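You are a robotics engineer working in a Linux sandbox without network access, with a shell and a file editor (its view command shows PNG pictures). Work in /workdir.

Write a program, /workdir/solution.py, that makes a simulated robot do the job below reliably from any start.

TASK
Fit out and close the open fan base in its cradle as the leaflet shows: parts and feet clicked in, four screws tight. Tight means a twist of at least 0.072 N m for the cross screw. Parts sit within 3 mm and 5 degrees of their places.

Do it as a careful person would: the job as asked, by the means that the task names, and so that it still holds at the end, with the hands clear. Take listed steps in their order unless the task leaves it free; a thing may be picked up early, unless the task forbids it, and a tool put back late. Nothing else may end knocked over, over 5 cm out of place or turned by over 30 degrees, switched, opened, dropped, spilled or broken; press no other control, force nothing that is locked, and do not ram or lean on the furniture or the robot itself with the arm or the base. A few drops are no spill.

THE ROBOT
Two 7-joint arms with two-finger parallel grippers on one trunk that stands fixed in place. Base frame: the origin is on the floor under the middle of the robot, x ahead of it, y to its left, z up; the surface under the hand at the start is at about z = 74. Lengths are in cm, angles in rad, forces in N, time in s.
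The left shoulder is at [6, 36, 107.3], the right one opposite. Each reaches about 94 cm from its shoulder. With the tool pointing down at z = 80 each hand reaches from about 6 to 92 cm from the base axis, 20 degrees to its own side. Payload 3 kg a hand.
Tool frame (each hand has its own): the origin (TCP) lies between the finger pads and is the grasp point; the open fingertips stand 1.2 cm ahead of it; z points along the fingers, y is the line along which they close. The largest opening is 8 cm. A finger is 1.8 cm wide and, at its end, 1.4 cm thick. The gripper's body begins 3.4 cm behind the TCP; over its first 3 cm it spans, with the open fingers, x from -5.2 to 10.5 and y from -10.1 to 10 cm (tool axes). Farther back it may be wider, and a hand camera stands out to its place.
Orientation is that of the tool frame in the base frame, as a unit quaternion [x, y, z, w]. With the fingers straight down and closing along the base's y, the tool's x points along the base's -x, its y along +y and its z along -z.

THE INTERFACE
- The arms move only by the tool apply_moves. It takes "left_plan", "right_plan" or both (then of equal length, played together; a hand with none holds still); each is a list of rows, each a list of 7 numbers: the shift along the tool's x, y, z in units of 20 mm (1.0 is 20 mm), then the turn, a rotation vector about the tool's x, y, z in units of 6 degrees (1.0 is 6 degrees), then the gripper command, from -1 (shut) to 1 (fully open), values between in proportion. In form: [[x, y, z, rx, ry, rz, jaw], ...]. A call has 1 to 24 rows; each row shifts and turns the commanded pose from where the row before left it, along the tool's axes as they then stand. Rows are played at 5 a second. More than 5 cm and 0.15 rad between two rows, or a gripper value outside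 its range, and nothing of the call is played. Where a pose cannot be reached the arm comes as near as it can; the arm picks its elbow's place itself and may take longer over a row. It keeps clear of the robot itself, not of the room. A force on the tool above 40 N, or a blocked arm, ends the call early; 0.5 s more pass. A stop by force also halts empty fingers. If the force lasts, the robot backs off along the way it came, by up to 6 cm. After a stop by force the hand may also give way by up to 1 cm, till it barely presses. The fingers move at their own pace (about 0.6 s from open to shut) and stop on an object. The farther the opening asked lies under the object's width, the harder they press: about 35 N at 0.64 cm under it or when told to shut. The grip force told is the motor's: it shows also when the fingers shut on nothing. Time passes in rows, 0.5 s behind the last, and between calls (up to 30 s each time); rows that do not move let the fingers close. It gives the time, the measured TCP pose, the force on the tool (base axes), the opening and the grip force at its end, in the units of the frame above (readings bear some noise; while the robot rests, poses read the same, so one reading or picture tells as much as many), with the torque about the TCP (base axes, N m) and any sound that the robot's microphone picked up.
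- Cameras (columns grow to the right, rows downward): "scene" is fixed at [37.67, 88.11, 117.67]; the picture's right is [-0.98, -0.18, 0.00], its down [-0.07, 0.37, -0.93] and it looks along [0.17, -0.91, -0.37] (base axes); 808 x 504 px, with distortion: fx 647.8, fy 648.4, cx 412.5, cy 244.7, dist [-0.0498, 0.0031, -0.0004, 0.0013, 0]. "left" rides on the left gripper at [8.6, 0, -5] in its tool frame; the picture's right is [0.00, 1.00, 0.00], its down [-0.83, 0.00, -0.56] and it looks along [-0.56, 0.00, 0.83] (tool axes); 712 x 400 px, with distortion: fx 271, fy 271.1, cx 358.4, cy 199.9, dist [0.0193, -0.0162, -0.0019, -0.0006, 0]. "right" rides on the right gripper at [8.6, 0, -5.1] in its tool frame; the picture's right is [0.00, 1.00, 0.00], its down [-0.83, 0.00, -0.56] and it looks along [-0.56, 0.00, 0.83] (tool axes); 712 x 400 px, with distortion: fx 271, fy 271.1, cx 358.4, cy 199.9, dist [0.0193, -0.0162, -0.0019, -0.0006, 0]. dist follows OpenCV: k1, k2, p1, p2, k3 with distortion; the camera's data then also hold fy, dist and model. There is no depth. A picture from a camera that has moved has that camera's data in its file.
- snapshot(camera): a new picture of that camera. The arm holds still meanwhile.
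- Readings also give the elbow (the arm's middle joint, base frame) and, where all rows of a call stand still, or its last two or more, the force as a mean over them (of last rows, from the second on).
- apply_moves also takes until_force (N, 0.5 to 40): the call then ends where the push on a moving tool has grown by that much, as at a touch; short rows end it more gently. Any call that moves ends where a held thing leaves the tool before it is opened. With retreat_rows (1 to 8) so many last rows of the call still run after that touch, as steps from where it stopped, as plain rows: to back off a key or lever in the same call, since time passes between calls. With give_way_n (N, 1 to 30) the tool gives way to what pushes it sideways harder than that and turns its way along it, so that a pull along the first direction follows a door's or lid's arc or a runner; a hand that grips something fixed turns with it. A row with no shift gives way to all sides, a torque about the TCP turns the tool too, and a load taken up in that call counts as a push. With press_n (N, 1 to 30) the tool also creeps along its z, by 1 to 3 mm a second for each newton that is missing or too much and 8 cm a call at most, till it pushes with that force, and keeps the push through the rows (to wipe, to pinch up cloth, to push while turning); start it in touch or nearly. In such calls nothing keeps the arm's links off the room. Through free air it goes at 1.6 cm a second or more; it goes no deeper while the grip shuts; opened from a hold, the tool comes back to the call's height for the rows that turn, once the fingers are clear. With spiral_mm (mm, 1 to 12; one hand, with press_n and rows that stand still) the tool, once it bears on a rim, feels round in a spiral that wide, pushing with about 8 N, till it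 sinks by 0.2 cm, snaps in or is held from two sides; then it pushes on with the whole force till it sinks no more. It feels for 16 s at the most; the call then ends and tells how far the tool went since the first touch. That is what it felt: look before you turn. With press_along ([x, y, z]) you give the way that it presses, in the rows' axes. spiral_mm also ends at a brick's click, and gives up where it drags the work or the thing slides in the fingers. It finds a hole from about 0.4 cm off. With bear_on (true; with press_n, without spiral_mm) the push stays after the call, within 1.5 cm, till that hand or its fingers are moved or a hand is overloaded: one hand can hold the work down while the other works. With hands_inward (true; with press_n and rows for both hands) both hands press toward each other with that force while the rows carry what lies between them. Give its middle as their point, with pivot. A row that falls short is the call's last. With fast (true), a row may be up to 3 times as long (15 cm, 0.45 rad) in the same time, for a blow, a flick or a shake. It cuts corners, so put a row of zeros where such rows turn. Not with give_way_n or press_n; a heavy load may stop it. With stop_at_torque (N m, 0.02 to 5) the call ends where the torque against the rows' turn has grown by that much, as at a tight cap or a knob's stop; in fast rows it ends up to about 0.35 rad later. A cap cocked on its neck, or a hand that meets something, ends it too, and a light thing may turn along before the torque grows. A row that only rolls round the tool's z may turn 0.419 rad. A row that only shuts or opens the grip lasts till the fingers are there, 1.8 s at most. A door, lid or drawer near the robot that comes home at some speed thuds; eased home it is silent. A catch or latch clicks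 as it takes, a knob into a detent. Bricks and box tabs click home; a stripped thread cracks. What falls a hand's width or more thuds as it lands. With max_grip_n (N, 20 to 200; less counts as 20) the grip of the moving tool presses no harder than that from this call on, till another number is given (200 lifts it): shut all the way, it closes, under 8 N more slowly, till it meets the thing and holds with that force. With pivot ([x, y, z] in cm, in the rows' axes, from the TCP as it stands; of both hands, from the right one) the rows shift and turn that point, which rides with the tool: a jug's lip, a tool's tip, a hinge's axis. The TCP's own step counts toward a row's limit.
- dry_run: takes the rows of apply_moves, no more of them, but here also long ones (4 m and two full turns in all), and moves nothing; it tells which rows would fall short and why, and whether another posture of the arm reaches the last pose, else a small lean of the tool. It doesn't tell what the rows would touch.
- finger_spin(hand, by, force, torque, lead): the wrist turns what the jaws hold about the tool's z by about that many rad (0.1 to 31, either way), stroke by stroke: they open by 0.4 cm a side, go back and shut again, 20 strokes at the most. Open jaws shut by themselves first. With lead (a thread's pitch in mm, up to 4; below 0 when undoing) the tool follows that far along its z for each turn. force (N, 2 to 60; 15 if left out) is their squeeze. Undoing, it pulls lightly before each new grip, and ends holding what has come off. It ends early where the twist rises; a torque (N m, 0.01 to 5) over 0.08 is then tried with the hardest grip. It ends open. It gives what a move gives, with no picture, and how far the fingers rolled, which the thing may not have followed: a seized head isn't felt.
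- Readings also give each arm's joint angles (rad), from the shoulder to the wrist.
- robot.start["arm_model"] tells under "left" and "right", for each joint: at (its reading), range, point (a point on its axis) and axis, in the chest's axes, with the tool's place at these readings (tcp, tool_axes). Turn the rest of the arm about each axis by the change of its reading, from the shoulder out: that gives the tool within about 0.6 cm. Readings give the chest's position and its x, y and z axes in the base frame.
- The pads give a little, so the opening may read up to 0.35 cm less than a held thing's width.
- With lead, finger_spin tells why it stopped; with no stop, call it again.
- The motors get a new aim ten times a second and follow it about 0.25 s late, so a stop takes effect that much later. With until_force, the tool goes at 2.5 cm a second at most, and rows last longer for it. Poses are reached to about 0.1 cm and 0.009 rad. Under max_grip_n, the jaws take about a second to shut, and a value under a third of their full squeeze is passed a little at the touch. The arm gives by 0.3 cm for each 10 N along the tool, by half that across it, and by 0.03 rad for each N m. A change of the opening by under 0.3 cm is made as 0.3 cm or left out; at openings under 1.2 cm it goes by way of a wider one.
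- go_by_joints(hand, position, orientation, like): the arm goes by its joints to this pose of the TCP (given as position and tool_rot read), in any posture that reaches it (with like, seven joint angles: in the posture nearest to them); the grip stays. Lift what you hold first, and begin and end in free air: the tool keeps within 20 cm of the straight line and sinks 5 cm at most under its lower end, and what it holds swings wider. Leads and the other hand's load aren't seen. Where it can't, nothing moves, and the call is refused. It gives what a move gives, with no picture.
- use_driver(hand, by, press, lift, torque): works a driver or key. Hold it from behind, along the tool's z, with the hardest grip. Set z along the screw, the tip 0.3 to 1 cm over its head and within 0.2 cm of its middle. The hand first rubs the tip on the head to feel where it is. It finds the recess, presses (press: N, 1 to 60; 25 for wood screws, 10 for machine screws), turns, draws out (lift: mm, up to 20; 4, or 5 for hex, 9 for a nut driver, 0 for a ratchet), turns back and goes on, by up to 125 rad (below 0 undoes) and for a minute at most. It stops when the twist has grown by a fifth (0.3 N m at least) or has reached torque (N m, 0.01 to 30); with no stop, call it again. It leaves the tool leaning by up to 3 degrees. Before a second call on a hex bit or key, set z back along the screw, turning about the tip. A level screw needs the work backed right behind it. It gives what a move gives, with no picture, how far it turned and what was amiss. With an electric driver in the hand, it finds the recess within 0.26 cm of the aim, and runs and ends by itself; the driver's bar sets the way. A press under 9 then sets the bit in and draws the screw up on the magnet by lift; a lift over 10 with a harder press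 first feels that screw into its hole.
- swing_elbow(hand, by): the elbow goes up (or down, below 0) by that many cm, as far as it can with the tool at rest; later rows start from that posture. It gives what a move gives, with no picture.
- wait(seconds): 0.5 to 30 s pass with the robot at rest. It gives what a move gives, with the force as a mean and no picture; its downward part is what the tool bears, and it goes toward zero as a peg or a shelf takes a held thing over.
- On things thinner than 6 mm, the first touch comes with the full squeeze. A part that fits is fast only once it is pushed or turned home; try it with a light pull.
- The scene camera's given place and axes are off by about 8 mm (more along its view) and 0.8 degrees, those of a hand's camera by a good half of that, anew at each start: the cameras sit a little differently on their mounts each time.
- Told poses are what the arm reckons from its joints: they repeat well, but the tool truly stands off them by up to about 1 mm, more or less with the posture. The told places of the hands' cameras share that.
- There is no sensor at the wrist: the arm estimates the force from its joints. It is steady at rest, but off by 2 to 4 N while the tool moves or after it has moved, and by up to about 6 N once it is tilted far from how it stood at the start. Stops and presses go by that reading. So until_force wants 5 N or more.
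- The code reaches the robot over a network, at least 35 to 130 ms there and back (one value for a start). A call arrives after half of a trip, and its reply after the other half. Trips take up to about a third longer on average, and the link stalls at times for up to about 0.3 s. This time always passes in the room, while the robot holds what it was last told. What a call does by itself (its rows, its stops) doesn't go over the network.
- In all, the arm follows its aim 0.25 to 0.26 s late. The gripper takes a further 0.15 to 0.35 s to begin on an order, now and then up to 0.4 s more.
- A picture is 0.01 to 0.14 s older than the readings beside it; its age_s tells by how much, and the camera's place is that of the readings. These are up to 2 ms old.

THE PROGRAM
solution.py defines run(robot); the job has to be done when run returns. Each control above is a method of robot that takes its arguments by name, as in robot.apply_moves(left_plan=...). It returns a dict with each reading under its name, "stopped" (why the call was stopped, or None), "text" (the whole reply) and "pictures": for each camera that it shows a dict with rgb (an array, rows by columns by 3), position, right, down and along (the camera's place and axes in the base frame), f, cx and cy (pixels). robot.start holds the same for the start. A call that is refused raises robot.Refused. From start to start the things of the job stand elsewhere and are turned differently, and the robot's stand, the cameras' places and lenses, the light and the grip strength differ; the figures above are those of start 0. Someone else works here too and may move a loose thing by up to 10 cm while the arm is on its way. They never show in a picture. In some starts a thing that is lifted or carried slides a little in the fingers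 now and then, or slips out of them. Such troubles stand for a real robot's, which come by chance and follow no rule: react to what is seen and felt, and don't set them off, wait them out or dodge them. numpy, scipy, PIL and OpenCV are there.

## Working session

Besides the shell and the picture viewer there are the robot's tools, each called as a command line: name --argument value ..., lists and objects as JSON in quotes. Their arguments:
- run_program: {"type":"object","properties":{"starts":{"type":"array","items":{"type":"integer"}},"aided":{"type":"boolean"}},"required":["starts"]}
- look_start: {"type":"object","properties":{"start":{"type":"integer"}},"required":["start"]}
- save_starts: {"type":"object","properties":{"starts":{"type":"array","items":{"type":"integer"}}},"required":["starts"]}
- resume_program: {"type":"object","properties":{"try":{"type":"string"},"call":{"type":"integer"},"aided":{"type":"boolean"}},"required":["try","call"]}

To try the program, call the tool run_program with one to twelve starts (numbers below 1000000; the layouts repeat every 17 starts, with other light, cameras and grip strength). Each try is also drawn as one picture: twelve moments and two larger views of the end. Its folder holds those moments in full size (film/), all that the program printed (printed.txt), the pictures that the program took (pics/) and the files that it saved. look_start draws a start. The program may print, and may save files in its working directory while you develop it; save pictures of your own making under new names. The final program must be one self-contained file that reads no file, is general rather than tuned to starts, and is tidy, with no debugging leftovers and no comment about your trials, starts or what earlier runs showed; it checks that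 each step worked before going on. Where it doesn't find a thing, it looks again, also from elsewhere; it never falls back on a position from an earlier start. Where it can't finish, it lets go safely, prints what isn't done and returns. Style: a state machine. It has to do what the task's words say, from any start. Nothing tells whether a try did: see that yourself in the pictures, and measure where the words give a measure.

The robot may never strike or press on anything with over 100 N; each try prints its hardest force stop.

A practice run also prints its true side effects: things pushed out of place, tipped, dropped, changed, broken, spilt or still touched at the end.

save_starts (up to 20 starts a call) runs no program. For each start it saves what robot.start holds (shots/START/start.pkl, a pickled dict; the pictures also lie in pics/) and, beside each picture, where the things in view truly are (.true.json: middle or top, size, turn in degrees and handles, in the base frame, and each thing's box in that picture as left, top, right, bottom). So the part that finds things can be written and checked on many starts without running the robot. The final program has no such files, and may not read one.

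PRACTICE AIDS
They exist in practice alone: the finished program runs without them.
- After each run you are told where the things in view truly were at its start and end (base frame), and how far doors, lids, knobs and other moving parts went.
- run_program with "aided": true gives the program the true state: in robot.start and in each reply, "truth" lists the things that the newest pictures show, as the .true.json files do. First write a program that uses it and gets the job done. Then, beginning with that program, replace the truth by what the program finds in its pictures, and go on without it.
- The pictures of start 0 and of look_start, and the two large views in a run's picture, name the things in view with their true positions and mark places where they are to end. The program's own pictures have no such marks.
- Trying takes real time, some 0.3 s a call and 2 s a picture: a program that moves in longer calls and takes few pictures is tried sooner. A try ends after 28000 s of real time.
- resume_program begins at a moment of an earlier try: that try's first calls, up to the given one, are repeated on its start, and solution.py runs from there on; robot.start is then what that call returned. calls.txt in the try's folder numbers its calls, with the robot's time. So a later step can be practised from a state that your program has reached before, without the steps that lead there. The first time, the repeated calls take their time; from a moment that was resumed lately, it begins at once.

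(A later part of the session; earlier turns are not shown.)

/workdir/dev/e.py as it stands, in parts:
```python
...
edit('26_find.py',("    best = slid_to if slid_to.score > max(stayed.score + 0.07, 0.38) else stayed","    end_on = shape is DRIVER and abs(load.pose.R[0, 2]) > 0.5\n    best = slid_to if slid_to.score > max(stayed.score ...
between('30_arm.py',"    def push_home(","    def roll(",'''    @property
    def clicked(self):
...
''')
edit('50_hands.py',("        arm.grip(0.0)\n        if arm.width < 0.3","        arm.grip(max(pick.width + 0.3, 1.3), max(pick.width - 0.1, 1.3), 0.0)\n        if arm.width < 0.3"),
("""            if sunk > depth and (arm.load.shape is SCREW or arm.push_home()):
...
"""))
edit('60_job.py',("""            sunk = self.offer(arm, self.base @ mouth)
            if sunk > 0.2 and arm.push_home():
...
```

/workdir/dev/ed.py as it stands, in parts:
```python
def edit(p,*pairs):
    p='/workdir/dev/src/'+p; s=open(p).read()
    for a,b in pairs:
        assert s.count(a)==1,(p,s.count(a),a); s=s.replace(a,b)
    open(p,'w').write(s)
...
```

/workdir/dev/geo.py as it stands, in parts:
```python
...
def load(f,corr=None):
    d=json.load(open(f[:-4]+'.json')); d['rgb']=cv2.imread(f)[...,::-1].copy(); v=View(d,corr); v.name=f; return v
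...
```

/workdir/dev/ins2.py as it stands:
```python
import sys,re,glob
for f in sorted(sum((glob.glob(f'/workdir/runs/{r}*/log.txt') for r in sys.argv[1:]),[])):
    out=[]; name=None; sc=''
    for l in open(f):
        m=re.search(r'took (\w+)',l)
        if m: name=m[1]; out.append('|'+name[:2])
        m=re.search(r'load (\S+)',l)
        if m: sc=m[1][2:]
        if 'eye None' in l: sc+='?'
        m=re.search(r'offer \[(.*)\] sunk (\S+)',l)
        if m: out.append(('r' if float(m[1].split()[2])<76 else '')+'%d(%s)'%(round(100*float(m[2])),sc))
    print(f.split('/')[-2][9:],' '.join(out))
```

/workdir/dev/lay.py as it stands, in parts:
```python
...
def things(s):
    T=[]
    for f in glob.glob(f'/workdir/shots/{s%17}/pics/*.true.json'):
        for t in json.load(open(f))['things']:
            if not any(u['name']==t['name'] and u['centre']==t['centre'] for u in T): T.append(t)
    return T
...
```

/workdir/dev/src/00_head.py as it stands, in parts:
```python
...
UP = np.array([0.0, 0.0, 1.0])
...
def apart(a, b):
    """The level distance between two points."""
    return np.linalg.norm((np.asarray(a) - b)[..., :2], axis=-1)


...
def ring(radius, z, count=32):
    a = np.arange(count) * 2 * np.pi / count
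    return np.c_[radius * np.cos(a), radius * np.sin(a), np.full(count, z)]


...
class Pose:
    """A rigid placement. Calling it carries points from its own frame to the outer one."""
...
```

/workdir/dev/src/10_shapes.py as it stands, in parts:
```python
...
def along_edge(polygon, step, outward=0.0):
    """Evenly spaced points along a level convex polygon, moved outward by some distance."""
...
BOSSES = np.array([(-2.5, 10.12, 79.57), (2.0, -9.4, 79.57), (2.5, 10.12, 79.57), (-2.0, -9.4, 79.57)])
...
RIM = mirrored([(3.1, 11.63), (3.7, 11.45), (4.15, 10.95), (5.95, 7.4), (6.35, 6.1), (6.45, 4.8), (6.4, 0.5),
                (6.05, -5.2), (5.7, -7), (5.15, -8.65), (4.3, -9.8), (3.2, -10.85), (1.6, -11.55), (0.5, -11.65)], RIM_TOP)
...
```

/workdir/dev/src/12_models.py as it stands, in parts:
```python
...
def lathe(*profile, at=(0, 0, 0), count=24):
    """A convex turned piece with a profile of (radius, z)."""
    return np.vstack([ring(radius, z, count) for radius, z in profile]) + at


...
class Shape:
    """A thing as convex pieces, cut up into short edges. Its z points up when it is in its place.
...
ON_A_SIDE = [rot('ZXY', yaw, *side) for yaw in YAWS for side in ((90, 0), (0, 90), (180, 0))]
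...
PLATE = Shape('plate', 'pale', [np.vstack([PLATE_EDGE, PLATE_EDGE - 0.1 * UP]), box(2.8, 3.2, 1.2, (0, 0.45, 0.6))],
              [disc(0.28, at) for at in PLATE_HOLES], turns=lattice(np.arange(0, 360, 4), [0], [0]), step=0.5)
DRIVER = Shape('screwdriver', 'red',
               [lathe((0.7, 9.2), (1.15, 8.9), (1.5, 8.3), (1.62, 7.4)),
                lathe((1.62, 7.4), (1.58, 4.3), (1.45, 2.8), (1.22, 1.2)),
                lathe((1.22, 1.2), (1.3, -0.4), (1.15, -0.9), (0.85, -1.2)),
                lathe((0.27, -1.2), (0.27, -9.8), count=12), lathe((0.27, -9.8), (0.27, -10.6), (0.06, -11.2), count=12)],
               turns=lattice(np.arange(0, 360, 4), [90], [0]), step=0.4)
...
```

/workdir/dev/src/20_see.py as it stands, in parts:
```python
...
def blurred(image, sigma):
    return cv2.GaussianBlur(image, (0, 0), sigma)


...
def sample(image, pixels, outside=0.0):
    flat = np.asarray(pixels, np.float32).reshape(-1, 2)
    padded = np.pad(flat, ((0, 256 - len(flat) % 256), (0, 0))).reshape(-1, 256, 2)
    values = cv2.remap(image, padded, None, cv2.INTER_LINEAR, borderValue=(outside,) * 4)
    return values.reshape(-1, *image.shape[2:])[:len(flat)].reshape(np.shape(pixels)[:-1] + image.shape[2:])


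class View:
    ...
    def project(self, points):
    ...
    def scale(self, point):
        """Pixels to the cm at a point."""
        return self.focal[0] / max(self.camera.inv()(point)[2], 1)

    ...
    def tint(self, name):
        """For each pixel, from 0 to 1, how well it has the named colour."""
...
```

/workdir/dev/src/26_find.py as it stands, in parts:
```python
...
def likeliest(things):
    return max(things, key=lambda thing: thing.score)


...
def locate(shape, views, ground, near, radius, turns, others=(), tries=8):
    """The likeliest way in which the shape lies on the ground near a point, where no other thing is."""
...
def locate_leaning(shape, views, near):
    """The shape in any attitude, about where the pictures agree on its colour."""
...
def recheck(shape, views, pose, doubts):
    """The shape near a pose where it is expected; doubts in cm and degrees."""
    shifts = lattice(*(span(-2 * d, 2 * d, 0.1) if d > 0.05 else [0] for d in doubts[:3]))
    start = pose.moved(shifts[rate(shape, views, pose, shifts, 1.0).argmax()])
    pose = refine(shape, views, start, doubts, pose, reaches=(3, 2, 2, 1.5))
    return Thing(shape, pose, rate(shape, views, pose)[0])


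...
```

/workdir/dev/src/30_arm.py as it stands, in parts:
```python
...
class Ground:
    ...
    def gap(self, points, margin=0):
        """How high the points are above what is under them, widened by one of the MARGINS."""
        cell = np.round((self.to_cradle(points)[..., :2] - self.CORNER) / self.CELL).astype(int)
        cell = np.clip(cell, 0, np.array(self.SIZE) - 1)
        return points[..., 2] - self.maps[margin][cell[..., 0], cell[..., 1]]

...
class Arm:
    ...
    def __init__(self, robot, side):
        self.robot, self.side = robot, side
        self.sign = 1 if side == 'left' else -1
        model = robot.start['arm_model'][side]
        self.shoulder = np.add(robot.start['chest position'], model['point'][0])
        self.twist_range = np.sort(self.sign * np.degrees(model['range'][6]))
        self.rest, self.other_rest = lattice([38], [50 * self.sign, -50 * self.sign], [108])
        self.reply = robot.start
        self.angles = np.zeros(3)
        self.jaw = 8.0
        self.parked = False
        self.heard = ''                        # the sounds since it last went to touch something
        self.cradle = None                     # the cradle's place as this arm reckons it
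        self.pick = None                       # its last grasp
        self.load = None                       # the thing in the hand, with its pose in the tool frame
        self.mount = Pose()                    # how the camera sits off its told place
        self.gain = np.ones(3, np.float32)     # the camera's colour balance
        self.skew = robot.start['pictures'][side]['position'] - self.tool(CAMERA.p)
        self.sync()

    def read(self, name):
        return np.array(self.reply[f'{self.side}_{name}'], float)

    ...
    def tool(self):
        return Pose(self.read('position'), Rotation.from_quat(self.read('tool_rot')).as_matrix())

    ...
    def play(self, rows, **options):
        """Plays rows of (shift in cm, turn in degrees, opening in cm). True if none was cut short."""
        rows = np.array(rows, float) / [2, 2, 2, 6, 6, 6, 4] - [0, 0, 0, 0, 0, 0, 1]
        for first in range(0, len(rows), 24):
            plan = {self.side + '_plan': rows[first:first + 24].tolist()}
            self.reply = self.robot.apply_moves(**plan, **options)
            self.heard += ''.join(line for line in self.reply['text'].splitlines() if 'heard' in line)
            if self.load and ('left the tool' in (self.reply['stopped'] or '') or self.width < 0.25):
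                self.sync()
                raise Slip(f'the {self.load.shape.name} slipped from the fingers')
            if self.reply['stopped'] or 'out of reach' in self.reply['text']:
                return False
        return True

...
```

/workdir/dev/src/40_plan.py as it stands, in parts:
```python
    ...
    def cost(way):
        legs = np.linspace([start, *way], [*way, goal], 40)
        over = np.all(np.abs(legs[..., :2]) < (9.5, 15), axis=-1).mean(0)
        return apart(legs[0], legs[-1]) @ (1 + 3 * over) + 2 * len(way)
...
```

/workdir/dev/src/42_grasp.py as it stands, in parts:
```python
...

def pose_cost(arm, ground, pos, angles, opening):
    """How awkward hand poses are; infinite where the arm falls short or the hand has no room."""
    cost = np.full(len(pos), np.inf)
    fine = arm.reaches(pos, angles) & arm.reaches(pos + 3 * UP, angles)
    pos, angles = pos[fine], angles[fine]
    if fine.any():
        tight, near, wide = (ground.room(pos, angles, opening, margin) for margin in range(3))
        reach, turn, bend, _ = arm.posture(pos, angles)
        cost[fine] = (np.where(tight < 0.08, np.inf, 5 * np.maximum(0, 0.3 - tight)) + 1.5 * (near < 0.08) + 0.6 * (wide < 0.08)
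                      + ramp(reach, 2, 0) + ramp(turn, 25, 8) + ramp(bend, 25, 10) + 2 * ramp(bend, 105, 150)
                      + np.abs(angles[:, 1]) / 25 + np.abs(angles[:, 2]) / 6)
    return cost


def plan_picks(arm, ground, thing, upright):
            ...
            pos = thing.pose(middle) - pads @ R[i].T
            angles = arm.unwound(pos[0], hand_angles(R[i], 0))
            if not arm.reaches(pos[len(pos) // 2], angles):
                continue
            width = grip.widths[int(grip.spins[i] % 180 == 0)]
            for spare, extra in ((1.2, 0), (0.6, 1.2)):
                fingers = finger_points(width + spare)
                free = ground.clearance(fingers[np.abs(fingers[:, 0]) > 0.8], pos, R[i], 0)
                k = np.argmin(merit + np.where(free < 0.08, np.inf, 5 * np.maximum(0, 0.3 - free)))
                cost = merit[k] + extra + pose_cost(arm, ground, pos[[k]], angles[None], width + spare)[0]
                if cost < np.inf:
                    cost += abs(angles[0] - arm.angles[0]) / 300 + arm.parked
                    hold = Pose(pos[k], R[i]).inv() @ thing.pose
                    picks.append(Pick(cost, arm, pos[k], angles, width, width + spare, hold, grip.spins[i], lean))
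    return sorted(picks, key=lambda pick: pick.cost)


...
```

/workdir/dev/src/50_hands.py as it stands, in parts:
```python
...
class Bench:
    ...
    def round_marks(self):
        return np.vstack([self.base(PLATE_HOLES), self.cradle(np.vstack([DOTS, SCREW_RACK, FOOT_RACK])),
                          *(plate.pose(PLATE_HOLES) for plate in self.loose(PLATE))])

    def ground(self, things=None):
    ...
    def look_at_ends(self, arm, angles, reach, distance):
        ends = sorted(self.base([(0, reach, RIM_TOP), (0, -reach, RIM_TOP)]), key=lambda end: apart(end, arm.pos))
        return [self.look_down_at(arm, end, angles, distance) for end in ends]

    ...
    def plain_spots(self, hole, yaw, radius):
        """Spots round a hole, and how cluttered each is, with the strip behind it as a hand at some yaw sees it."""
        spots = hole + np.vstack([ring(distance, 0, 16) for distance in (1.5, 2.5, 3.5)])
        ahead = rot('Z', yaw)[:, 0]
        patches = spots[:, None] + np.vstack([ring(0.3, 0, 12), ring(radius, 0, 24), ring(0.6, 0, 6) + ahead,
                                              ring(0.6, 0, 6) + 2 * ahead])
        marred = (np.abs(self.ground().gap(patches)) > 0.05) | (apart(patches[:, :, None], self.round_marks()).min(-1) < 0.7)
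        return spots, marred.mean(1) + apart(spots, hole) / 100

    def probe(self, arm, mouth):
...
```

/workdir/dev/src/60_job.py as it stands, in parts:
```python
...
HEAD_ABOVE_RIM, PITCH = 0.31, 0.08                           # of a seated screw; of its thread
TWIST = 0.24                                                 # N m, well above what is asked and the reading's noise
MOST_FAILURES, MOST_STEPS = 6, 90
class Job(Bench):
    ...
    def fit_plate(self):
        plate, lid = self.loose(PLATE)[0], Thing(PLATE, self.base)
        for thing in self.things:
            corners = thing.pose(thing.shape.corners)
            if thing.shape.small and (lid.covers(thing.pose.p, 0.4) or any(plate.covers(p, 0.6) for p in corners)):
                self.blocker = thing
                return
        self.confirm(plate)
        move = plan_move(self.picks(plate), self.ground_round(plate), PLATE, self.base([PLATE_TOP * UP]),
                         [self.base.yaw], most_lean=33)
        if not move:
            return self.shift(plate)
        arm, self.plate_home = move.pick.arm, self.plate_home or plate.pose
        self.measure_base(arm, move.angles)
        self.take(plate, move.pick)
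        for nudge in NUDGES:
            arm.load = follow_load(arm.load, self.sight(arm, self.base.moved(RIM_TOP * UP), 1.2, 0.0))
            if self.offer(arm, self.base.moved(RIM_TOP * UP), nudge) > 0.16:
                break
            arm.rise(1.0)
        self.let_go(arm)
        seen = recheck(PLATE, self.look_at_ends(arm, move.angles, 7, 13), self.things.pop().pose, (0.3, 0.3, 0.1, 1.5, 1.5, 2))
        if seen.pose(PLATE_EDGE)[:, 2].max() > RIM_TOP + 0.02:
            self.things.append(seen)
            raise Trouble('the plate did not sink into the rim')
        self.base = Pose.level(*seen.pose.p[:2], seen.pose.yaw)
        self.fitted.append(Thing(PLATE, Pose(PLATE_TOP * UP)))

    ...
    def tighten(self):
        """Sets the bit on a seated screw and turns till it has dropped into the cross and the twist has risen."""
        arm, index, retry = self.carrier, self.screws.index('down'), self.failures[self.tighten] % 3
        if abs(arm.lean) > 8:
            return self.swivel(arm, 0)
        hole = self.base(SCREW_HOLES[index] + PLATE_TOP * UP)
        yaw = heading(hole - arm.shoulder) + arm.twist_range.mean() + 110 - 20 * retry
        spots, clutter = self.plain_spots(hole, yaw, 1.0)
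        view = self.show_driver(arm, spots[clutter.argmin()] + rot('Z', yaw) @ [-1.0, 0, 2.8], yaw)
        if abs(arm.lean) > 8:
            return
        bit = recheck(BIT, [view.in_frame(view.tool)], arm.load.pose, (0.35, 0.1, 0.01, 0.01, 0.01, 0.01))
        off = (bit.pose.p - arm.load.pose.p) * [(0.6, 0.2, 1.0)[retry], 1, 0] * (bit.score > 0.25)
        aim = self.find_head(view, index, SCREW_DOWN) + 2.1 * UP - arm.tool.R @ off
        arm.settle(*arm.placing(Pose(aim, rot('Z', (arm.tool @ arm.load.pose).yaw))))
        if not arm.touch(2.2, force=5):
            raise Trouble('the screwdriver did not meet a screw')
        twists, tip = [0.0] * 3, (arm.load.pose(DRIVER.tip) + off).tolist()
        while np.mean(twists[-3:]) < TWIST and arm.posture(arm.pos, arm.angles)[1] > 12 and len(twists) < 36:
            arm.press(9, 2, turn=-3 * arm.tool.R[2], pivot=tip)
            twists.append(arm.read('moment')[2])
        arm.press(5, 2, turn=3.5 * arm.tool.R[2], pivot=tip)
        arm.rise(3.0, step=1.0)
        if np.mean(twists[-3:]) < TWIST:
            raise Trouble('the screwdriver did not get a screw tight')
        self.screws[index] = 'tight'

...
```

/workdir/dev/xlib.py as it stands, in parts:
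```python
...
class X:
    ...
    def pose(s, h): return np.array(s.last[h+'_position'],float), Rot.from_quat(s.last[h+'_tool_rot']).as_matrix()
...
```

```bash
cd /workdir/dev; cat src/26_find.py; sed -n 1,97p src/12_models.py
```

```text
# Scores of a sighting: beyond doubt even from afar, good enough from close by, worth a closer look.
SURE, SEEN, MAYBE = 0.56, 0.42, 0.2


class Thing:
    """A loose thing: its shape, where it was last seen, and how sure that sighting was."""

    def __init__(self, shape, pose, score=1.0):
        self.shape, self.pose, self.score = shape, pose, score

    @property
    def solids(self):
        return [self.pose(piece) for piece in self.shape.pieces]

    def covers(self, point, margin):
        hulls = (cv2.convexHull(np.float32(solid[:, :2])) for solid in self.solids)
        return any(cv2.pointPolygonTest(hull, tuple(point[:2]), True) > -margin for hull in hulls)


def likeliest(things):
    return max(things, key=lambda thing: thing.score)


def judge(shape, views, pose):
    """The shape at a pose, scored by its outline and, if it is small, by its colour."""
    inside = pose(0.6 * shape.points[::3])
    shown = [view.shows(inside) for view in views]
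    colour = sum(sample(v.tint(shape.colour), v.project(inside)) @ s for v, s in zip(views, shown)) / (np.sum(shown) + 1)
    return Thing(shape, pose, rate(shape, views, pose)[0] * (1 - 0.4 * shape.small * ramp(colour, 0.45, 0.15)))


def best_fit(shape, views, poses, shifts, blur, doubts, tries):
    """Tries each pose at each shift, and refines the likeliest."""
    rated = [(rate(shape, views, pose, shifts, blur), pose) for pose in poses]
    rated.sort(key=lambda guess: -guess[0].max())
    return likeliest(judge(shape, views, refine(shape, views, pose.moved(shifts[scores.argmax()]), doubts))
                     for scores, pose in rated[:tries] if scores.max() >= 0.6 * rated[0][0].max() - 0.01)


def locate(shape, views, ground, near, radius, turns, others=(), tries=8):
    """The likeliest way in which the shape lies on the ground near a point, where no other thing is."""
    blur = 1.0 if radius < 1.2 else 2.0
    step = (1.2 + blur) / max(view.scale(near) for view in views)
    spots = near + lattice(*[span(-radius, radius, step)] * 2, [0])
    for other in others:
        spots = spots[(apart(spots, other.pose.p) > 0.7 * other.shape.width) | (apart(spots, near) < step)]
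    spots[:, 2] -= ground.gap(spots)
    middle = np.median(spots, axis=0)
    poses = [Pose(middle - UP * (shape.corners @ R[2]).min(), R) for R in turns]
    return best_fit(shape, views, poses, spots - middle, blur, (0.5, 0.5, 0.08, 2, 2, 15), tries)


def locate_leaning(shape, views, near):
    """The shape in any attitude, about where the pictures agree on its colour."""
    shifts = lattice(*[span(-3, 3, 0.25)] * 3)
    colour = sum(sample(blurred(view.tint(shape.cue), 0.6 * view.scale(near)), view.project(near + shifts)) for view in views)
    poses = [Pose(near + shifts[colour.argmax()], R) for R in ANY_TURN]
    shifts = shifts[np.argsort(-colour)[:400]] - shifts[colour.argmax()]
    return best_fit(shape, views, poses, shifts, 3.0, (0.5, 0.5, 0.5, 15, 15, 15), 24)


def evidence(thing, views):
    """How long a stretch of outline speaks for a sighting, in pixels."""
    outlines = [(view, *thing.shape.outline(view, thing.pose)) for view in views]
    return (thing.score - MAYBE) * sum(weights @ view.shows(points) for view, points, _, weights in outlines)


def identify(shape, views, ground, near, others):
    """locate for close pictures, with an ever wider search while there is doubt.

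    A part that has tumbled has much the same outline on several faces; its marks tell which is up.
    """
    best = locate(shape, views, ground, near, 0.7 + 0.1 * shape.width, shape.turns, others)
    enough = SEEN + 0.05 if shape in (SCREW, FOOT) else 0.62
    if best.score < enough:
        best = likeliest([best, locate(shape, views, ground, near, 3.0, shape.turns, others)])
    if best.score < enough and not shape.small:
        poses = [best.pose.moved(turn=np.radians(turn)) for turn in lattice(*[span(-24, 24, 6)] * 2, [-6, 0, 6])]
        shifts = lattice(*[span(-2, 2, 0.4)] * 2, span(-2.4, 2.4, 0.6))
        best = likeliest([best, best_fit(shape, views, poses, shifts, 3.0, (0.5, 0.5, 0.5, 8, 8, 8), 12)])
    if best.score < enough and shape in PARTS:
        tumbled = likeliest([locate(shape, views, ground, near, 3.0, ON_A_SIDE, others), locate_leaning(shape, views, near)])
        taken = ground.gap(tumbled.pose.p) < 0 or any(other.covers(tumbled.pose.p, 0) for other in others)
        tumbled.score -= 0.06 + 0.2 * taken
        best = likeliest([best, tumbled])
        size = np.ptp(shape.corners, axis=0)
        poses = [best.pose @ Pose(R=R) for R in Rotation.create_group('O').as_matrix() if np.allclose(abs(R) @ size, size, 0.15)]
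        twins = [judge(shape, views, refine(shape, views, pose, (0.2, 0.2, 0.2, 3, 3, 3))) for pose in poses]
        best.pose = max(twins, key=lambda twin: evidence(twin, views) * (1 + 0.05 * twin.pose.R[2, 2])).pose
    return best


def recheck(shape, views, pose, doubts):
    """The shape near a pose where it is expected; doubts in cm and degrees."""
    shifts = lattice(*(span(-2 * d, 2 * d, 0.1) if d > 0.05 else [0] for d in doubts[:3]))
    start = pose.moved(shifts[rate(shape, views, pose, shifts, 1.0).argmax()])
    pose = refine(shape, views, start, doubts, pose, reaches=(3, 2, 2, 1.5))
    return Thing(shape, pose, rate(shape, views, pose)[0])


def follow_load(load, view, height_known=False):
    """How a thing sits in the fingers now. A slide is believed only where it fits clearly better."""
    frame = Pose(view.tool.p, rot('Z', heading(view.tool.R[:, 1]) - 90))
    shape, views = load.shape, [view.in_frame(frame)]
    hand = views[0].tool
    rolls = {SCREW: span(-20, 20, 4), PLATE: [0]}.get(shape, span(-5, 5, 5))
    wobble = 0.2 + max(rolls) / 8
    stayed = recheck(shape, views, hand @ load.pose, (0.08, 0.08, 0.01, wobble, 0.3, 0.3))
    shifts = lattice(span(-0.9, 0.9, 0.1), [0], [0] if height_known else span(-0.8, 0.8, 0.1))
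    pads = Pose(hand(0.8 * UP))
    guesses = []
    for turn in lattice(span(-12, 12, 4 if shape.small else 2), rolls):
        pose = pads @ Pose(R=rot('YX', *turn)) @ pads.inv() @ stayed.pose
        scores = rate(shape, views, pose, shifts, 1.0)
        guesses.append((scores.max() - np.abs(turn).sum() / 500, pose.moved(shifts[scores.argmax()])))
    poses = [refine(shape, views, pose, (0.3, 0.05, 0.01 if height_known else 0.3, wobble, 4, 0.3), reaches=(3, 2, 2, 1.5))
             for _, pose in sorted(guesses, key=lambda guess: -guess[0])[:3]]
    slid_to = likeliest(Thing(shape, pose, rate(shape, views, pose)[0]) for pose in poses)
    best = slid_to if slid_to.score > max(stayed.score + 0.07, 0.38) else stayed
    return Thing(shape, hand.inv() @ best.pose, best.score)


def lean_of(hold):
    """The pitch of the hand at which a thing that it holds in some pose stands upright."""
    return np.degrees(np.arctan2(-hold.R[0, 2], -hold.R[2, 2]))


def follow_driver(load, view):
    """Like follow_load. The screwdriver may have swung far; the longest stretch of matching outline tells where to."""
    views, lean = [view.in_frame(view.tool)], lean_of(load.pose)

    def merit(thing):
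        moved = np.linalg.norm(thing.pose.inv()(PADS) - load.pose.inv()(PADS))
        return evidence(thing, views) - 1.5 * abs(lean_of(thing.pose) - lean) - 20 * moved

    def swung(pose, pitch, roll, step, blur):
        pose = Pose(PADS, rot('YXY', pitch, roll, -lean_of(pose))) @ Pose(-PADS) @ pose
        shifts = lattice(span(-0.7, 0.7, step), [0], span(-0.7, 0.7, step))
        scores = rate(DRIVER, views, pose, shifts, blur)
        return Thing(DRIVER, pose.moved(shifts[scores.argmax()]), (1 + blur / 5) * scores.max())

    def best_of(guesses, count, *poses):
        poses = [*poses, *(guess.pose for guess in sorted(guesses, key=merit)[-count:])]
        poses = [refine(DRIVER, views, pose, (0.2, 0.1, 0.2, 2, 2, 2), reaches=(3, 3, 2, 2, 1.5)) for pose in poses]
        return max((Thing(DRIVER, pose, rate(DRIVER, views, pose)[0]) for pose in poses), key=merit)
    best = best_of([swung(load.pose, *turn, 0.15, 2.0) for turn in lattice(span(-100, 100, 2.5), [-5, 0, 5])], 8, load.pose)
    best = best_of([swung(best.pose, lean_of(best.pose) + turn, 0, 0.1, 1.0) for turn in span(-4, 4, 0.5)], 4, best.pose)
    end_on = lean < -30 and abs(lean_of(best.pose) - lean) < 25
    return Thing(DRIVER, load.pose, best.score) if end_on else best


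class Survey:
    """Several pictures of the bench, searched together for loose things up to some height."""
    CELL = 0.3

    def __init__(self, views, cradle, ground, lost, ceiling):
        self.views, self.lost, self.ceiling = views, lost, ceiling
        xs, ys = np.arange(-26, 25.3, self.CELL), np.arange(-40, 34, self.CELL)
        self.grid = cradle(lattice(xs, ys, [0])).reshape(len(xs), len(ys), 3)
        self.grid[..., 2] -= ground.gap(self.grid)
        self.layers = []
        for view in views:
            view.ground = ground
        for points in (self.grid + 0.4 * UP, self.grid + 1.2 * UP, self.grid + 2.4 * UP):
            weights = np.array([v.shows(points) * (25 / np.linalg.norm(points - v.camera.p, axis=-1)) ** 3 for v in views])
            self.layers.append(([np.float32(v.project(points)) for v in views], weights / (weights.sum(0) + 0.1)))

    def near_loss(self, points):
        return self.lost is not None and apart(points, self.lost) < 12

    def peaks(self, shape):
        """The places that look like the shape in all pictures, the likeliest first."""
        heat = np.max([sum(np.sqrt(np.maximum(sample(view.tint(shape.cue), p), 0)) * w
                           for view, p, w in zip(self.views, *layer)) ** 2 for layer in self.layers], axis=0)
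        heat *= (self.grid[..., 2] < (TABLE if shape is PLATE else self.ceiling) + 0.1) | self.near_loss(self.grid)
        sigma = 0.25 * shape.width / self.CELL
        heat = blurred(np.float32(heat), sigma) - 0.8 * blurred(np.float32(heat), 4 * sigma)
        top = (heat == cv2.dilate(heat, np.ones((7, 7), np.uint8))) & (heat > 0.12)
        return self.grid[top][np.argsort(-heat[top] * (1 + self.near_loss(self.grid[top])))]

    def find(self, shape, count, ground, others, decoys):
        """Candidates for some things of a shape besides the other things, the likeliest first.

        Decoys are places known to look like the shape.
        """
        def suspicion(point):
            return sum(apart(point, decoy) < 0.5 + shape.width / 3 for decoy in decoys)
        peaks = [p for p in self.peaks(shape) if not any(thing.covers(p, 0.3) for thing in others)]
        order = np.argsort([rank + 8 * suspicion(peak) for rank, peak in enumerate(peaks)])
        found = []
        for rank in order[:count + (16 if shape is SCREW else 10)]:
            if sum(thing.score > SURE for thing in found) >= count:
                break
            views = [v for v in self.views if v.shows(peaks[rank] + ring(0.3, 0.8, 4)).all()]
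            views.sort(key=lambda v: np.linalg.norm(v.camera.p - peaks[rank]))
            if views and not any(thing.score > SURE and thing.covers(peaks[rank], 0.5) for thing in found):
                thing = locate(shape, views[:5], ground, peaks[rank], 0.6 + 0.12 * shape.width, shape.turns, tries=4)
                if shape not in (SCREW, FOOT):
                    thing.score = max(thing.score, 0.3 + thing.score / 3 - rank / 40)
                thing.score -= 0.08 * suspicion(thing.pose.p)
                found += [thing] if thing.score > MAYBE else []
        found.sort(key=lambda thing: -thing.score - 0.1 * self.near_loss(thing.pose.p))
        return [thing for i, thing in enumerate(found)
                if not any(other.covers(thing.pose.p, 0.3 if other.shape.small else 0.8) for other in found[:i] + others)]


def box(x, y, z, centre=(0, 0, 0), round_by=0.0):
    """The corners of a box of the given size, or points on its rounded corners."""
    corner = unit(lattice(*[[0, 1, 2.4]] * 3)[1:]) * round_by + np.array([x, y, z]) / 2 - round_by
    return np.unique((corner[:, None] * lattice(*[[-1, 1]] * 3)).reshape(-1, 3).round(6), axis=0) + centre


def lathe(*profile, at=(0, 0, 0), count=24):
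    """A convex turned piece with a profile of (radius, z)."""
    return np.vstack([ring(radius, z, count) for radius, z in profile]) + at


def disc(radius, at, count=12):
    return lathe((radius, 0), (radius, 0.003), at=at, count=count)


class Shape:
    """A thing as convex pieces, cut up into short edges. Its z points up when it is in its place.

    Marks are flat pieces on its top that hide nothing. Turns are the ways in which it may lie, as
    angles about z, x and y. The cue is the look by which it is first noticed.
    """

    def __init__(self, name, cue, pieces, marks=(), turns=(), step=0.25):
        self.name, self.cue, self.pieces = name, cue, pieces
        self.colour = 'grey' if cue in ('black', 'glossy', 'glint') else cue
        self.turns = [rot('ZXY', *angles) for angles in turns]
        hulls = [ConvexHull(points) for points in [*pieces, *marks]]
        self.planes = [np.unique(hull.equations.round(4), axis=0) for hull in hulls[:len(pieces)]]
        self.corners = np.vstack(pieces)
        self.radius = np.linalg.norm(self.corners, axis=1).max()
        self.small = self.radius < 5
        self.width = np.ptp(self.corners[:, 0])
        self.tip = self.corners[:, 2].min() * UP
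        rows = []
        for number, hull in enumerate(hulls):
            normals = hull.equations[:, :3]
            for face, k in np.argwhere(hull.neighbors > np.arange(len(normals))[:, None]):
                other = hull.neighbors[face, k]
                a, b = hull.points[np.delete(hull.simplices[face], k)]
                count = int(np.linalg.norm(b - a) / step + 0.9)
                if normals[face] @ normals[other] < 0.9999:
                    rows += [(a + (b - a) * (i + 0.5) / count, (b - a) / count, normals[face], normals[other])
                             for i in range(count)]
            if number < len(pieces):
                self.first_mark = len(rows)
        self.points, self.edges, *self.faces = np.array(rows).transpose(1, 0, 2)

    def outline(self, view, pose):
        """The edges that a view shows: their points, their normals in the picture, their weights."""
        rays = pose.inv()(view.camera.p) - self.points
        one, other = (dot(rays, normals) > 0 for normals in self.faces)
        weights = (one ^ other) + 0.5 * (one & other & (dot(*self.faces) < 0.75))
        weights[self.first_mark:] *= ramp(unit(rays[self.first_mark:])[:, 2], 0.2, 0.6)
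        shown = np.flatnonzero(weights)
        for planes in self.planes:
            height = self.points[shown] @ planes[:, :3].T + planes[:, 3] + 0.004
            climb = rays[shown] @ planes[:, :3].T + 1e-12
            enter = np.where(climb < 0, -height / climb, 0).max(1, initial=0)
            shown = shown[enter > np.where(climb > 0, -height / climb, 1).min(1)]
        points = pose(self.points[shown])
        along = view.project(points + self.edges[shown] @ pose.R.T) - view.project(points)
        return points, unit(along[:, ::-1] * [1, -1]), weights[shown] * np.linalg.norm(along, axis=1)


YAWS = np.arange(0, 360, 12)
ON_A_SIDE = [rot('ZXY', yaw, *side) for yaw in YAWS for side in ((90, 0), (0, 90), (180, 0))]
ANY_TURN = [rot('ZXZ', yaw, tilt, spin) for tilt in range(9, 180, 18) for spin in range(0, 180, 18)
            for yaw in span(0, 360, 18 / np.sin(np.radians(tilt)))[1:]]
CAPACITOR = Shape('capacitor', 'yellow',
                  [box(1.96, 3.72, 1.76, round_by=0.42)] + [box(0.3, 0.7, 0.06, (x, -2.22, 0)) for x in (-0.4, 0.4)],
                  turns=lattice(YAWS, [0], [0]))
SWITCH = Shape('switch', 'glossy', [box(2.92, 3.3, 2.0)],
               [disc(0.28, at) for at in lattice([-1, 1], [-1.2, 1.2], [1.11])]
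               + [disc(0.7, (0, 0, 1.15), 6) @ rot('Z', 30), disc(0.3, (0, 0, 1.15))],
               turns=lattice(YAWS[:15], [0], [0]))
TERMINAL = Shape('terminal block', 'brown',
                 [box(3.57, 1.97, 1.76)] + [box(0.06, 1.97, 0.2, (x, 0, 0.98)) for x in (-0.6, 0.6)],
                 [disc(0.24, at) for at in lattice([-1.2, 0, 1.2], [-0.5, 0.5], [0.96])],
                 turns=lattice(YAWS[:15], [0], [0]))
PARTS = CAPACITOR, SWITCH, TERMINAL
FOOT = Shape('foot', 'black', [lathe((0.9, -0.7), (0.76, 0.7)), lathe((0.2, -0.7), (0.2, -1.0), (0.1, -1.15), count=12)],
             turns=[(0, 0, 0), (0, 180, 0), *lattice(YAWS[::2], [32, 95, 128, 143], [0])], step=0.2)
SCREW = Shape('screw', 'glint', [lathe((0.42, 0.3), (0.42, 0.68), (0.35, 0.78)), lathe((0.22, 0.3), (0.22, -0.8), count=12)],
              [disc(0.29, (0, 0, 0.78), 16)], turns=[(0, 0, 0), (0, 180, 0), *lattice(YAWS, [80], [0])], step=0.12)
SCREW_HEAD = Shape('screw head', 'glint', SCREW.pieces[:1], [disc(0.29, (0, 0, 0.78), 16)], step=0.12)
PLATE = Shape('plate', 'pale', [np.vstack([PLATE_EDGE, PLATE_EDGE - 0.1 * UP]), box(2.8, 3.2, 1.2, (0, 0.45, 0.6))],
              [disc(0.28, at) for at in PLATE_HOLES], turns=lattice(np.arange(0, 360, 4), [0], [0]), step=0.5)
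DRIVER = Shape('screwdriver', 'red',
               [lathe((0.7, 9.2), (1.15, 8.9), (1.5, 8.3), (1.62, 7.4)),
                lathe((1.62, 7.4), (1.58, 4.3), (1.45, 2.8), (1.22, 1.2)),
                lathe((1.22, 1.2), (1.3, -0.4), (1.15, -0.9), (0.85, -1.2)),
                lathe((0.27, -1.2), (0.27, -9.8), count=12), lathe((0.27, -9.8), (0.27, -10.6), (0.06, -11.2), count=12)],
               turns=lattice(np.arange(0, 360, 4), [90], [0]), step=0.4)
BIT = Shape('bit', 'black', DRIVER.pieces[-1:], step=0.12)
BIT_POINT = 0.55                                             # how far beyond its outline the bit bears
```

```bash
cd /workdir/dev; cat src/10_shapes.py src/24_fit.py src/22_spots.py; python ins2.py 033 | cut -c1-400
```

```text
# ---------------------------------------------------------------------------------- shapes
# The cradle, the base and the plate share one kind of frame: x ahead, y along the base toward
# its flat end, z as in the room.

TABLE = 74.0
BOARD_TOP, HOLDER_TOP, PLATE_TOP, RIM_TOP = 75.2, 75.92, 79.75, 79.9


def slab(x0, x1, y0, y1, z):
    return np.array([[x0, y0, z], [x1, y0, z], [x1, y1, z], [x0, y1, z]], float)


def mirrored(half, z):
    half = np.c_[half, np.full(len(half), z)]
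    return np.vstack([half, half[::-1] * [-1, 1, 1]])


def along_edge(polygon, step, outward=0.0):
    """Evenly spaced points along a level convex polygon, moved outward by some distance."""
    closed = np.vstack([polygon, polygon[:1]])
    lengths = np.r_[0, np.cumsum(np.linalg.norm(np.diff(closed, axis=0), axis=1))]
    marks = np.arange(step / 2, lengths[-1], step)
    points = np.column_stack([np.interp(marks, lengths, c) for c in closed.T])
    normals = unit(np.cross(np.diff(closed, axis=0), UP))[np.searchsorted(lengths, marks) - 1]
    return points + outward * normals * np.sign(dot(normals, points - polygon.mean(0)))[:, None]


DOTS = lattice([-7, 7], [-12.5, 12.5], [75.24])
SCREW_RACK = lattice([-5.5, -1.5, 2.5, 6.5], [-19.31], [HOLDER_TOP])
FOOT_RACK = lattice([-4.5, 0.5, 5.5], [-22.92], [HOLDER_TOP])
BOSSES = np.array([(-2.5, 10.12, 79.57), (2.0, -9.4, 79.57), (2.5, 10.12, 79.57), (-2.0, -9.4, 79.57)])
SCREW_HOLES = BOSSES * [1, 1, 0]                                             # z = 0 is the plate's top
FOOT_HOLES = np.array([(0, 8.32, 0), (3.6, -5.5, 0), (-3.6, -5.5, 0)])
PLATE_HOLES = np.vstack([SCREW_HOLES, FOOT_HOLES])

RIM = mirrored([(3.1, 11.63), (3.7, 11.45), (4.15, 10.95), (5.95, 7.4), (6.35, 6.1), (6.45, 4.8), (6.4, 0.5),
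                (6.05, -5.2), (5.7, -7), (5.15, -8.65), (4.3, -9.8), (3.2, -10.85), (1.6, -11.55), (0.5, -11.65)], RIM_TOP)
BOARD = slab(-8.7, 8.7, -14, 14, BOARD_TOP)
HOLDER = slab(-7.5, 8.5, -24.7, -17.4, HOLDER_TOP)
# Spots beside the holder and the board: x, y and the heading toward the wall.
WALL_SPOTS = np.vstack([lattice([-4.5, 5.5], [-15.8], [-90]), lattice([-4.5, 0.5, 5.5], [-26.2], [90]),
                        lattice([10], [-21], [180]), lattice([-9], [-21], [0]),
                        lattice([-4.5, 5.5], [-15.6], [90]), lattice([-5, 5], [15.5], [-90]),
                        lattice([10.2], [-10, 10], [180]), lattice([-10.2], [-10, 10], [0])])
HOLLOW = [along_edge(RIM, 1.0, -0.5) - 2.3 * UP, along_edge(RIM, 1.0, -1.6) - 4.2 * UP, *(boss + ring(0.6, 0) for boss in BOSSES),
          slab(-1.6, 1.6, 3.1, 8.1, 77.6), slab(-2.1, 2.1, -2.7, 1.9, 77.6), slab(-2.4, 2.4, -7.5, -4.3, 77.6)]
PLATE_EDGE = along_edge(RIM, 1.0, -0.42) * [1, 1, 0]
FIXTURES = [BOARD, HOLDER, *(hole + ring(0.5, -0.7) for hole in SCREW_RACK),
            slab(-1.9, 1.9, -13.8, 13.8, 78.5), slab(-8.5, 8.5, 2.3, 5.6, 78.5), slab(-8.5, 8.5, -6.2, -2.9, 78.5), RIM,
            *(at + ring(1.5, 0) for at in lattice([-6.5, -0.5, 5.5, 11.5], [-42.5], [76.2])),
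            slab(-12, 16, -75, -46, 83),                                     # the motor kit
            slab(-45, 50, 34.5, 60, 84), slab(-12, 16, 39, 60, 95)]          # the side table with its bottles
LEAFLETS = [(26, -20, 20), (21, -75, -39)]                                   # lower edge, from y, to y



def agreement(view, pixels, normals, blur):
    """From -1 to 1, how well the picture has edges with these normals at these pixels."""
    x, y = normals.T
    return dot(sample(view.grain(blur), pixels), np.c_[x * x - y * y, 2 * x * y])


def rate(shape, views, pose, shifts=np.zeros((1, 3)), blur=0.0):
    """How well the pictures show the shape at a pose, for each of some shifts of it."""
    total, weight = np.zeros(len(shifts)), 10.0
    for view in views:
        points, normals, weights = shape.outline(view, pose)
        weights = weights * view.shows(points)
        pixels = view.project(points) + (view.project(pose.p + shifts) - view.project(pose.p))[:, None]
        total += agreement(view, pixels, normals, blur) @ weights
        weight += weights.sum()
    return total / weight


def edge_offsets(view, pixels, normals, reach):
    """How far along each normal the strongest edge lies, in pixels, and how clear it is."""
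    steps = span(-reach - 1, reach + 1, 0.5)
    slopes = [sample(s, pixels[:, None] + normals[:, None] * steps[:, None]) for s in view.slopes]
    strength = np.sum((slopes[0] * normals[:, :1, None] + slopes[1] * normals[:, 1:, None]) ** 2, axis=-1)
    left, middle, right = strength[:, :-2], strength[:, 1:-1], strength[:, 2:]
    merit = np.sqrt(middle) * (middle > left) * (middle >= right) * np.exp(-1.5 * (steps[1:-1] / reach) ** 2)
    best = np.arange(len(pixels)), merit.argmax(1)
    fine = (left - right)[best] / (2 * np.minimum((left - 2 * middle + right)[best], -1e-12))
    clear = middle[best] / (middle[best] + view.noise) * (merit[best] > 0)
    return steps[1:-1][best[1]] + np.clip(fine, -1, 1) * (steps[1] - steps[0]), clear


def refine(shape, views, pose, doubts, prior=None, reaches=(4, 4, 3, 2, 2, 1.5)):
    """Draws the shape's outline onto the pictures' edges. Doubts say how far it may leave the prior pose."""
    prior, doubts = prior or pose, np.array(doubts, float) * np.r_[1, 1, 1, np.radians([1, 1, 1])]
    for reach in reaches:
        rows, gaps, trust = [], [], []
        for view in views:
            points, normals, weights = shape.outline(view, pose)
            pixels = view.project(points)
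            offsets, clear = edge_offsets(view, pixels, normals, reach)
            pull = np.column_stack([dot(view.project(points + e) - pixels, normals) for e in np.eye(3) / 100]) * 100
            rows.append(np.c_[pull, np.cross(points - pose.p, pull)])
            gaps.append(offsets)
            trust.append(weights * clear * view.shows(points) / 5)
        rows, gaps, trust = map(np.concatenate, (rows, gaps, trust))
        back = np.r_[prior.p - pose.p, Rotation.from_matrix(prior.R @ pose.R.T).as_rotvec()]
        step = np.zeros(6)
        for scale in (reach, reach / 2, reach / 3):
            w = trust / (1 + ((gaps - rows @ step) / scale) ** 2)
            step = np.linalg.solve(rows.T @ (rows * w[:, None]) + np.diag(doubts ** -2),
                                   rows.T @ (w * gaps) + back / doubts ** 2)
        pose = pose.moved(step[:3], step[3:])
    return pose


# Round marks: the colour channel that shows them best, the patch's half size, the mark's radius,
# whether it is light or dark, and how far under the surface it shows.
SPOTS = {'boss': (0, 0.4, 0.22, -1, 0), 'dot': (2, 0.6, 0.35, 1, 0),
         'hole': (0, 0.48, 0.22, -1, 0.12), 'eye': (0, 0.48, 0.26, -1, 0.08)}


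def find_spot(view, kind, frame, point, radius):
    """Where a round mark is that lies flat in a frame near a point, or None."""
    channel, half, size, light, depth = SPOTS[kind]
    cell = 0.04
    n, m = round(half / cell), round((half + radius) / cell)
    distance = np.hypot(*np.mgrid[-n:n + 1, -n:n + 1]) * cell
    blur = max(0.08, 1.5 / view.scale(frame(point)))
    template = light * np.clip((size - distance) / blur + 0.5, 0, 1)
    steps = np.arange(-m, m + 1) * cell
    patch = sample(view.image, view.project(frame(point + lattice(steps, steps, [-depth]))))[:, channel]
    match = cv2.matchTemplate(patch.reshape(len(steps), -1), template.astype(np.float32), cv2.TM_CCOEFF_NORMED)
    i, j = np.unravel_index(match.argmax(), match.shape)
    if match[i, j] < (0.62 if kind == 'eye' else 0.75) or min(i, j) == 0 or max(i, j) == len(match) - 1:
        return None
    fine = [(a - c) / (2 * (a - 2 * b + c) - 1e-9) for a, b, c in (match[i - 1:i + 2, j], match[i, j - 1:j + 2])]
    found = point + np.r_[steps[[i + n, j + n]] + cell * np.array(fine), 0]
    return frame(found) if view.sees(frame(found + ring(half, 0, 6))).all() else None


def find_spots(views, kind, frame, points, radius):
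    """(view, points, pixels) for each view that shows some of the marks."""
    sightings = []
    for view in views:
        pairs = [(p, find_spot(view, kind, frame, p, radius)) for p in points[view.sees(frame(points))]]
        pairs = [(p, view.project(found)) for p, found in pairs if found is not None]
        if pairs:
            sightings.append((view, *map(np.array, zip(*pairs))))
    return sightings


def misses(sightings, frame):
    return np.vstack([np.zeros((0, 2))] + [v.project(frame(points)) - pixels for v, points, pixels in sightings])


def solve(errors, doubts):
    """Robust least squares for corrections of about the size of the doubts. Also counts the good marks."""
    fit = least_squares(lambda x: np.r_[errors(x * doubts).ravel(), 0.2 * x], np.zeros(len(doubts)),
                        loss='soft_l1', f_scale=0.4, xtol=1e-4, ftol=1e-5)
    return fit.x * doubts, np.sum(np.linalg.norm(errors(fit.x * doubts), axis=1) < 1.2)


def slid(frame, x, y, turn):
    return frame.moved((x, y, 0), (0, 0, turn))


def calibrate(arm, views, cradle):
    """Finds how the hand's camera sits on its mount, together with the cradle's and the base's place."""
    base = cradle
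    for radius in (2.0, 0.7, 0.3):
        fixed = (find_spots(views, 'dot', cradle, DOTS, radius)
                 + find_spots(views, 'hole', cradle, np.vstack([SCREW_RACK, FOOT_RACK]), radius))
        bosses, mount = find_spots(views, 'boss', base, BOSSES, radius), arm.mount

        def errors(x):
            arm.mount = mount.moved(x[:3], x[3:6])
            return np.vstack([misses(fixed, slid(cradle, *x[6:9])), misses(bosses, slid(base, *x[9:]))])
        x, good = solve(errors, np.r_[[0.5] * 3, [0.01] * 3, [1, 1, 0.05] * 2])
        cradle, base = slid(cradle, *x[6:9]), slid(base, *x[9:])
    return cradle, base, good
51 |ca 71(83) |sw 72(71) |te 64(64) |fo |sc r69(53) |pl 23(87) |sc 70(53) |sc 71(72) |sc 72(45?) |sc 70(67) |sc |fo 34(73) |fo 39(72) |fo 35(73)
53 |ca |ca 73(74) |sw 67(64) |te 62(70) |sc r67(55) |pl |pl 20(82) |sc 72(74) |sc 73(75) |sc 74(63?) |sc 74(65) |sc |fo 36(65) |fo |fo 1(72?) 23(69) |fo |fo |fo -3(61) 36(62)
55 |ca 69(84) |sw 68(67) |te 60(68) |sc r57(46) |pl 27(84) |sc 71(46?) |sc 21(43?) -1(50?) 2(48?) -2(49?) -2(49?) 4(48?) 70(49?) |sc 17(67) 70(69) |sc r41(64) |sc 73(67) |sc |fo 37(70) |fo |fo |fo 37(71) |fo |fo |fo 35(69)
56 |ca 71(70) |sw |sw 66(71) |te 58(76) |fo |sc r71(57) |pl 23(82) |sc 18(69) 72(68) |sc 73(72) |sc 0(59) 50(62) |sc 74(69) |sc |fo 35(70) |fo 37(57) |fo 5(69) 8(62) 38(63)
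58 |ca 68(70) |sw 65(69) |te 59(72) |fo |sc r70(69) |sc r71(64) |pl 25(85) |sc 71(71) |sc 73(51) |sc 67(73) |sc 77(67) |sc |fo 37(68) |fo 34(65) |fo 37(72)
71 |ca 72(70) |sw 66(68) |te 63(56) |sc r71(67) |sc r69(68) |pl 27(85) |sc 71(56?) |sc 75(57) |sc 77(52?) |sc 72(71) |sc |fo 37(67) |fo |fo |fo 1(67) 36(63) |fo |fo 35(59)
```

```bash
cd /workdir/dev; python - <<'E'
import sys; sys.path.insert(0,'/workdir/dev')
from ed import *
edit('30_arm.py',("""        self.cradle = None                     # the cradle's place as this arm reckons it
""","""        self.idle_twists = [0.0]               # what the upright hand has read while it turned nothing
        self.cradle = None                     # the cradle's place as this arm reckons it
"""),
("""            if self.load and ('left the tool'""","""            if 'press_n' not in options and self.tool.tilt > 168:
                self.idle_twists.append(self.read('moment')[2])
            if self.load and ('left the tool'"""))
edit('60_job.py',("TWIST = 0.24                                                 # N m, well above what is asked and the reading's noise",
"TWIST = 0.2                                                  # N m, well above what is asked and the noise"),
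("""        twists, tip = [0.0] * 3, (arm.load.pose(DRIVER.tip) + off).tolist()
""","""        twists, idle, tip = [0.0] * 3, np.mean(arm.idle_twists[-16:]), (arm.load.pose(DRIVER.tip) + off).tolist()
"""),
("twists.append(arm.read('moment')[2])","twists.append(arm.read('moment')[2] - idle)"),
("""        seen = recheck(PLATE, self.look_at_ends(arm, move.angles, 7, 13), self.things.pop().pose, (0.3, 0.3, 0.1, 1.5, 1.5, 2))
""","""        views = self.look_at_ends(arm, move.angles, 7, 13)
        seen = recheck(PLATE, views, self.things.pop().pose, (0.3, 0.3, 0.1, 1.5, 1.5, 2))
"""))
edit('10_shapes.py',("""HOLLOW = [along_edge(RIM, 1.0, -0.5) - 2.3 * UP, along_edge(RIM, 1.0, -1.6) - 4.2 * UP, *(boss + ring(0.6, 0) for boss in BOSSES),
""","""HOLLOW = [along_edge(RIM, 1.0, -0.5) - 2.3 * UP, along_edge(RIM, 1.0, -1.6) - 4.2 * UP,
          *(boss + ring(0.6, 0) for boss in BOSSES),
"""))
edit('26_find.py',("""    colour = sum(sample(blurred(view.tint(shape.cue), 0.6 * view.scale(near)), view.project(near + shifts)) for view in views)
""","""    colour = sum(sample(blurred(v.tint(shape.cue), 0.6 * v.scale(near)), v.project(near + shifts)) for v in views)
"""),
("""        tumbled = likeliest([locate(shape, views, ground, near, 3.0, ON_A_SIDE, others), locate_leaning(shape, views, near)])
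""","""        tumbled = likeliest([locate(shape, views, ground, near, 3.0, ON_A_SIDE, others),
                             locate_leaning(shape, views, near)])
"""),
("""        size = np.ptp(shape.corners, axis=0)
        poses = [best.pose @ Pose(R=R) for R in Rotation.create_group('O').as_matrix() if np.allclose(abs(R) @ size, size, 0.15)]
""","""        size, turns = np.ptp(shape.corners, axis=0), Rotation.create_group('O').as_matrix()
        poses = [best.pose @ Pose(R=R) for R in turns if np.allclose(abs(R) @ size, size, 0.15)]
"""))
edit('12_models.py',("""SCREW = Shape('screw', 'glint', [lathe((0.42, 0.3), (0.42, 0.68), (0.35, 0.78)), lathe((0.22, 0.3), (0.22, -0.8), count=12)],
""","""SCREW = Shape('screw', 'glint',
              [lathe((0.42, 0.3), (0.42, 0.68), (0.35, 0.78)), lathe((0.22, 0.3), (0.22, -0.8), count=12)],
"""))
edit('42_grasp.py',("""        cost[fine] = (np.where(tight < 0.08, np.inf, 5 * np.maximum(0, 0.3 - tight)) + 1.5 * (near < 0.08) + 0.6 * (wide < 0.08)
""","""        cost[fine] = (cramp(tight) + 1.5 * (near < 0.08) + 0.6 * (wide < 0.08)
"""),
("np.argmin(merit + np.where(free < 0.08, np.inf, 5 * np.maximum(0, 0.3 - free)))","np.argmin(merit + cramp(free))"),
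("def pose_cost(",'''def cramp(free):
    """The cost of having only so much free height."""
    return np.where(free < 0.08, np.inf, 5 * np.maximum(0, 0.3 - free))


def pose_cost('''))
edit('50_hands.py',("""        marred = (np.abs(self.ground().gap(patches)) > 0.05) | (apart(patches[:, :, None], self.round_marks()).min(-1) < 0.7)
        return spots, marred.mean(1) + apart(spots, hole) / 100
""","""        uneven = np.abs(self.ground().gap(patches)) > 0.05
        marked = apart(patches[:, :, None], self.round_marks()).min(-1) < 0.7
        return spots, np.mean(uneven | marked, axis=1) + apart(spots, hole) / 100
"""))
E
grep -n "STATE" ../runs/033_start55/log.txt | sed -n 8,16p; cat ins2.py | head -20
```

```text
89:173 t289 STATE fit_plate cpu 34
104:205 t333 STATE set_screw cpu 37
120:233 t375 STATE run_down cpu 42
136:286 t478 STATE set_screw cpu 42
200:384 t589 STATE run_down cpu 49
216:431 t684 STATE set_screw cpu 49
241:474 t744 STATE run_down cpu 52
257:526 t846 STATE set_screw cpu 53
272:553 t894 STATE set_screw cpu 55
import sys,re,glob
for f in sorted(sum((glob.glob(f'/workdir/runs/{r}*/log.txt') for r in sys.argv[1:]),[])):
    out=[]; name=None; sc=''
    for l in open(f):
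        m=re.search(r'took (\w+)',l)
        if m: name=m[1]; out.append('|'+name[:2])
        m=re.search(r'load (\S+)',l)
        if m: sc=m[1][2:]
        if 'eye None' in l: sc+='?'
        m=re.search(r'offer \[(.*)\] sunk (\S+)',l)
        if m: out.append(('r' if float(m[1].split()[2])<76 else '')+'%d(%s)'%(round(100*float(m[2])),sc))
    print(f.split('/')[-2][9:],' '.join(out))
```

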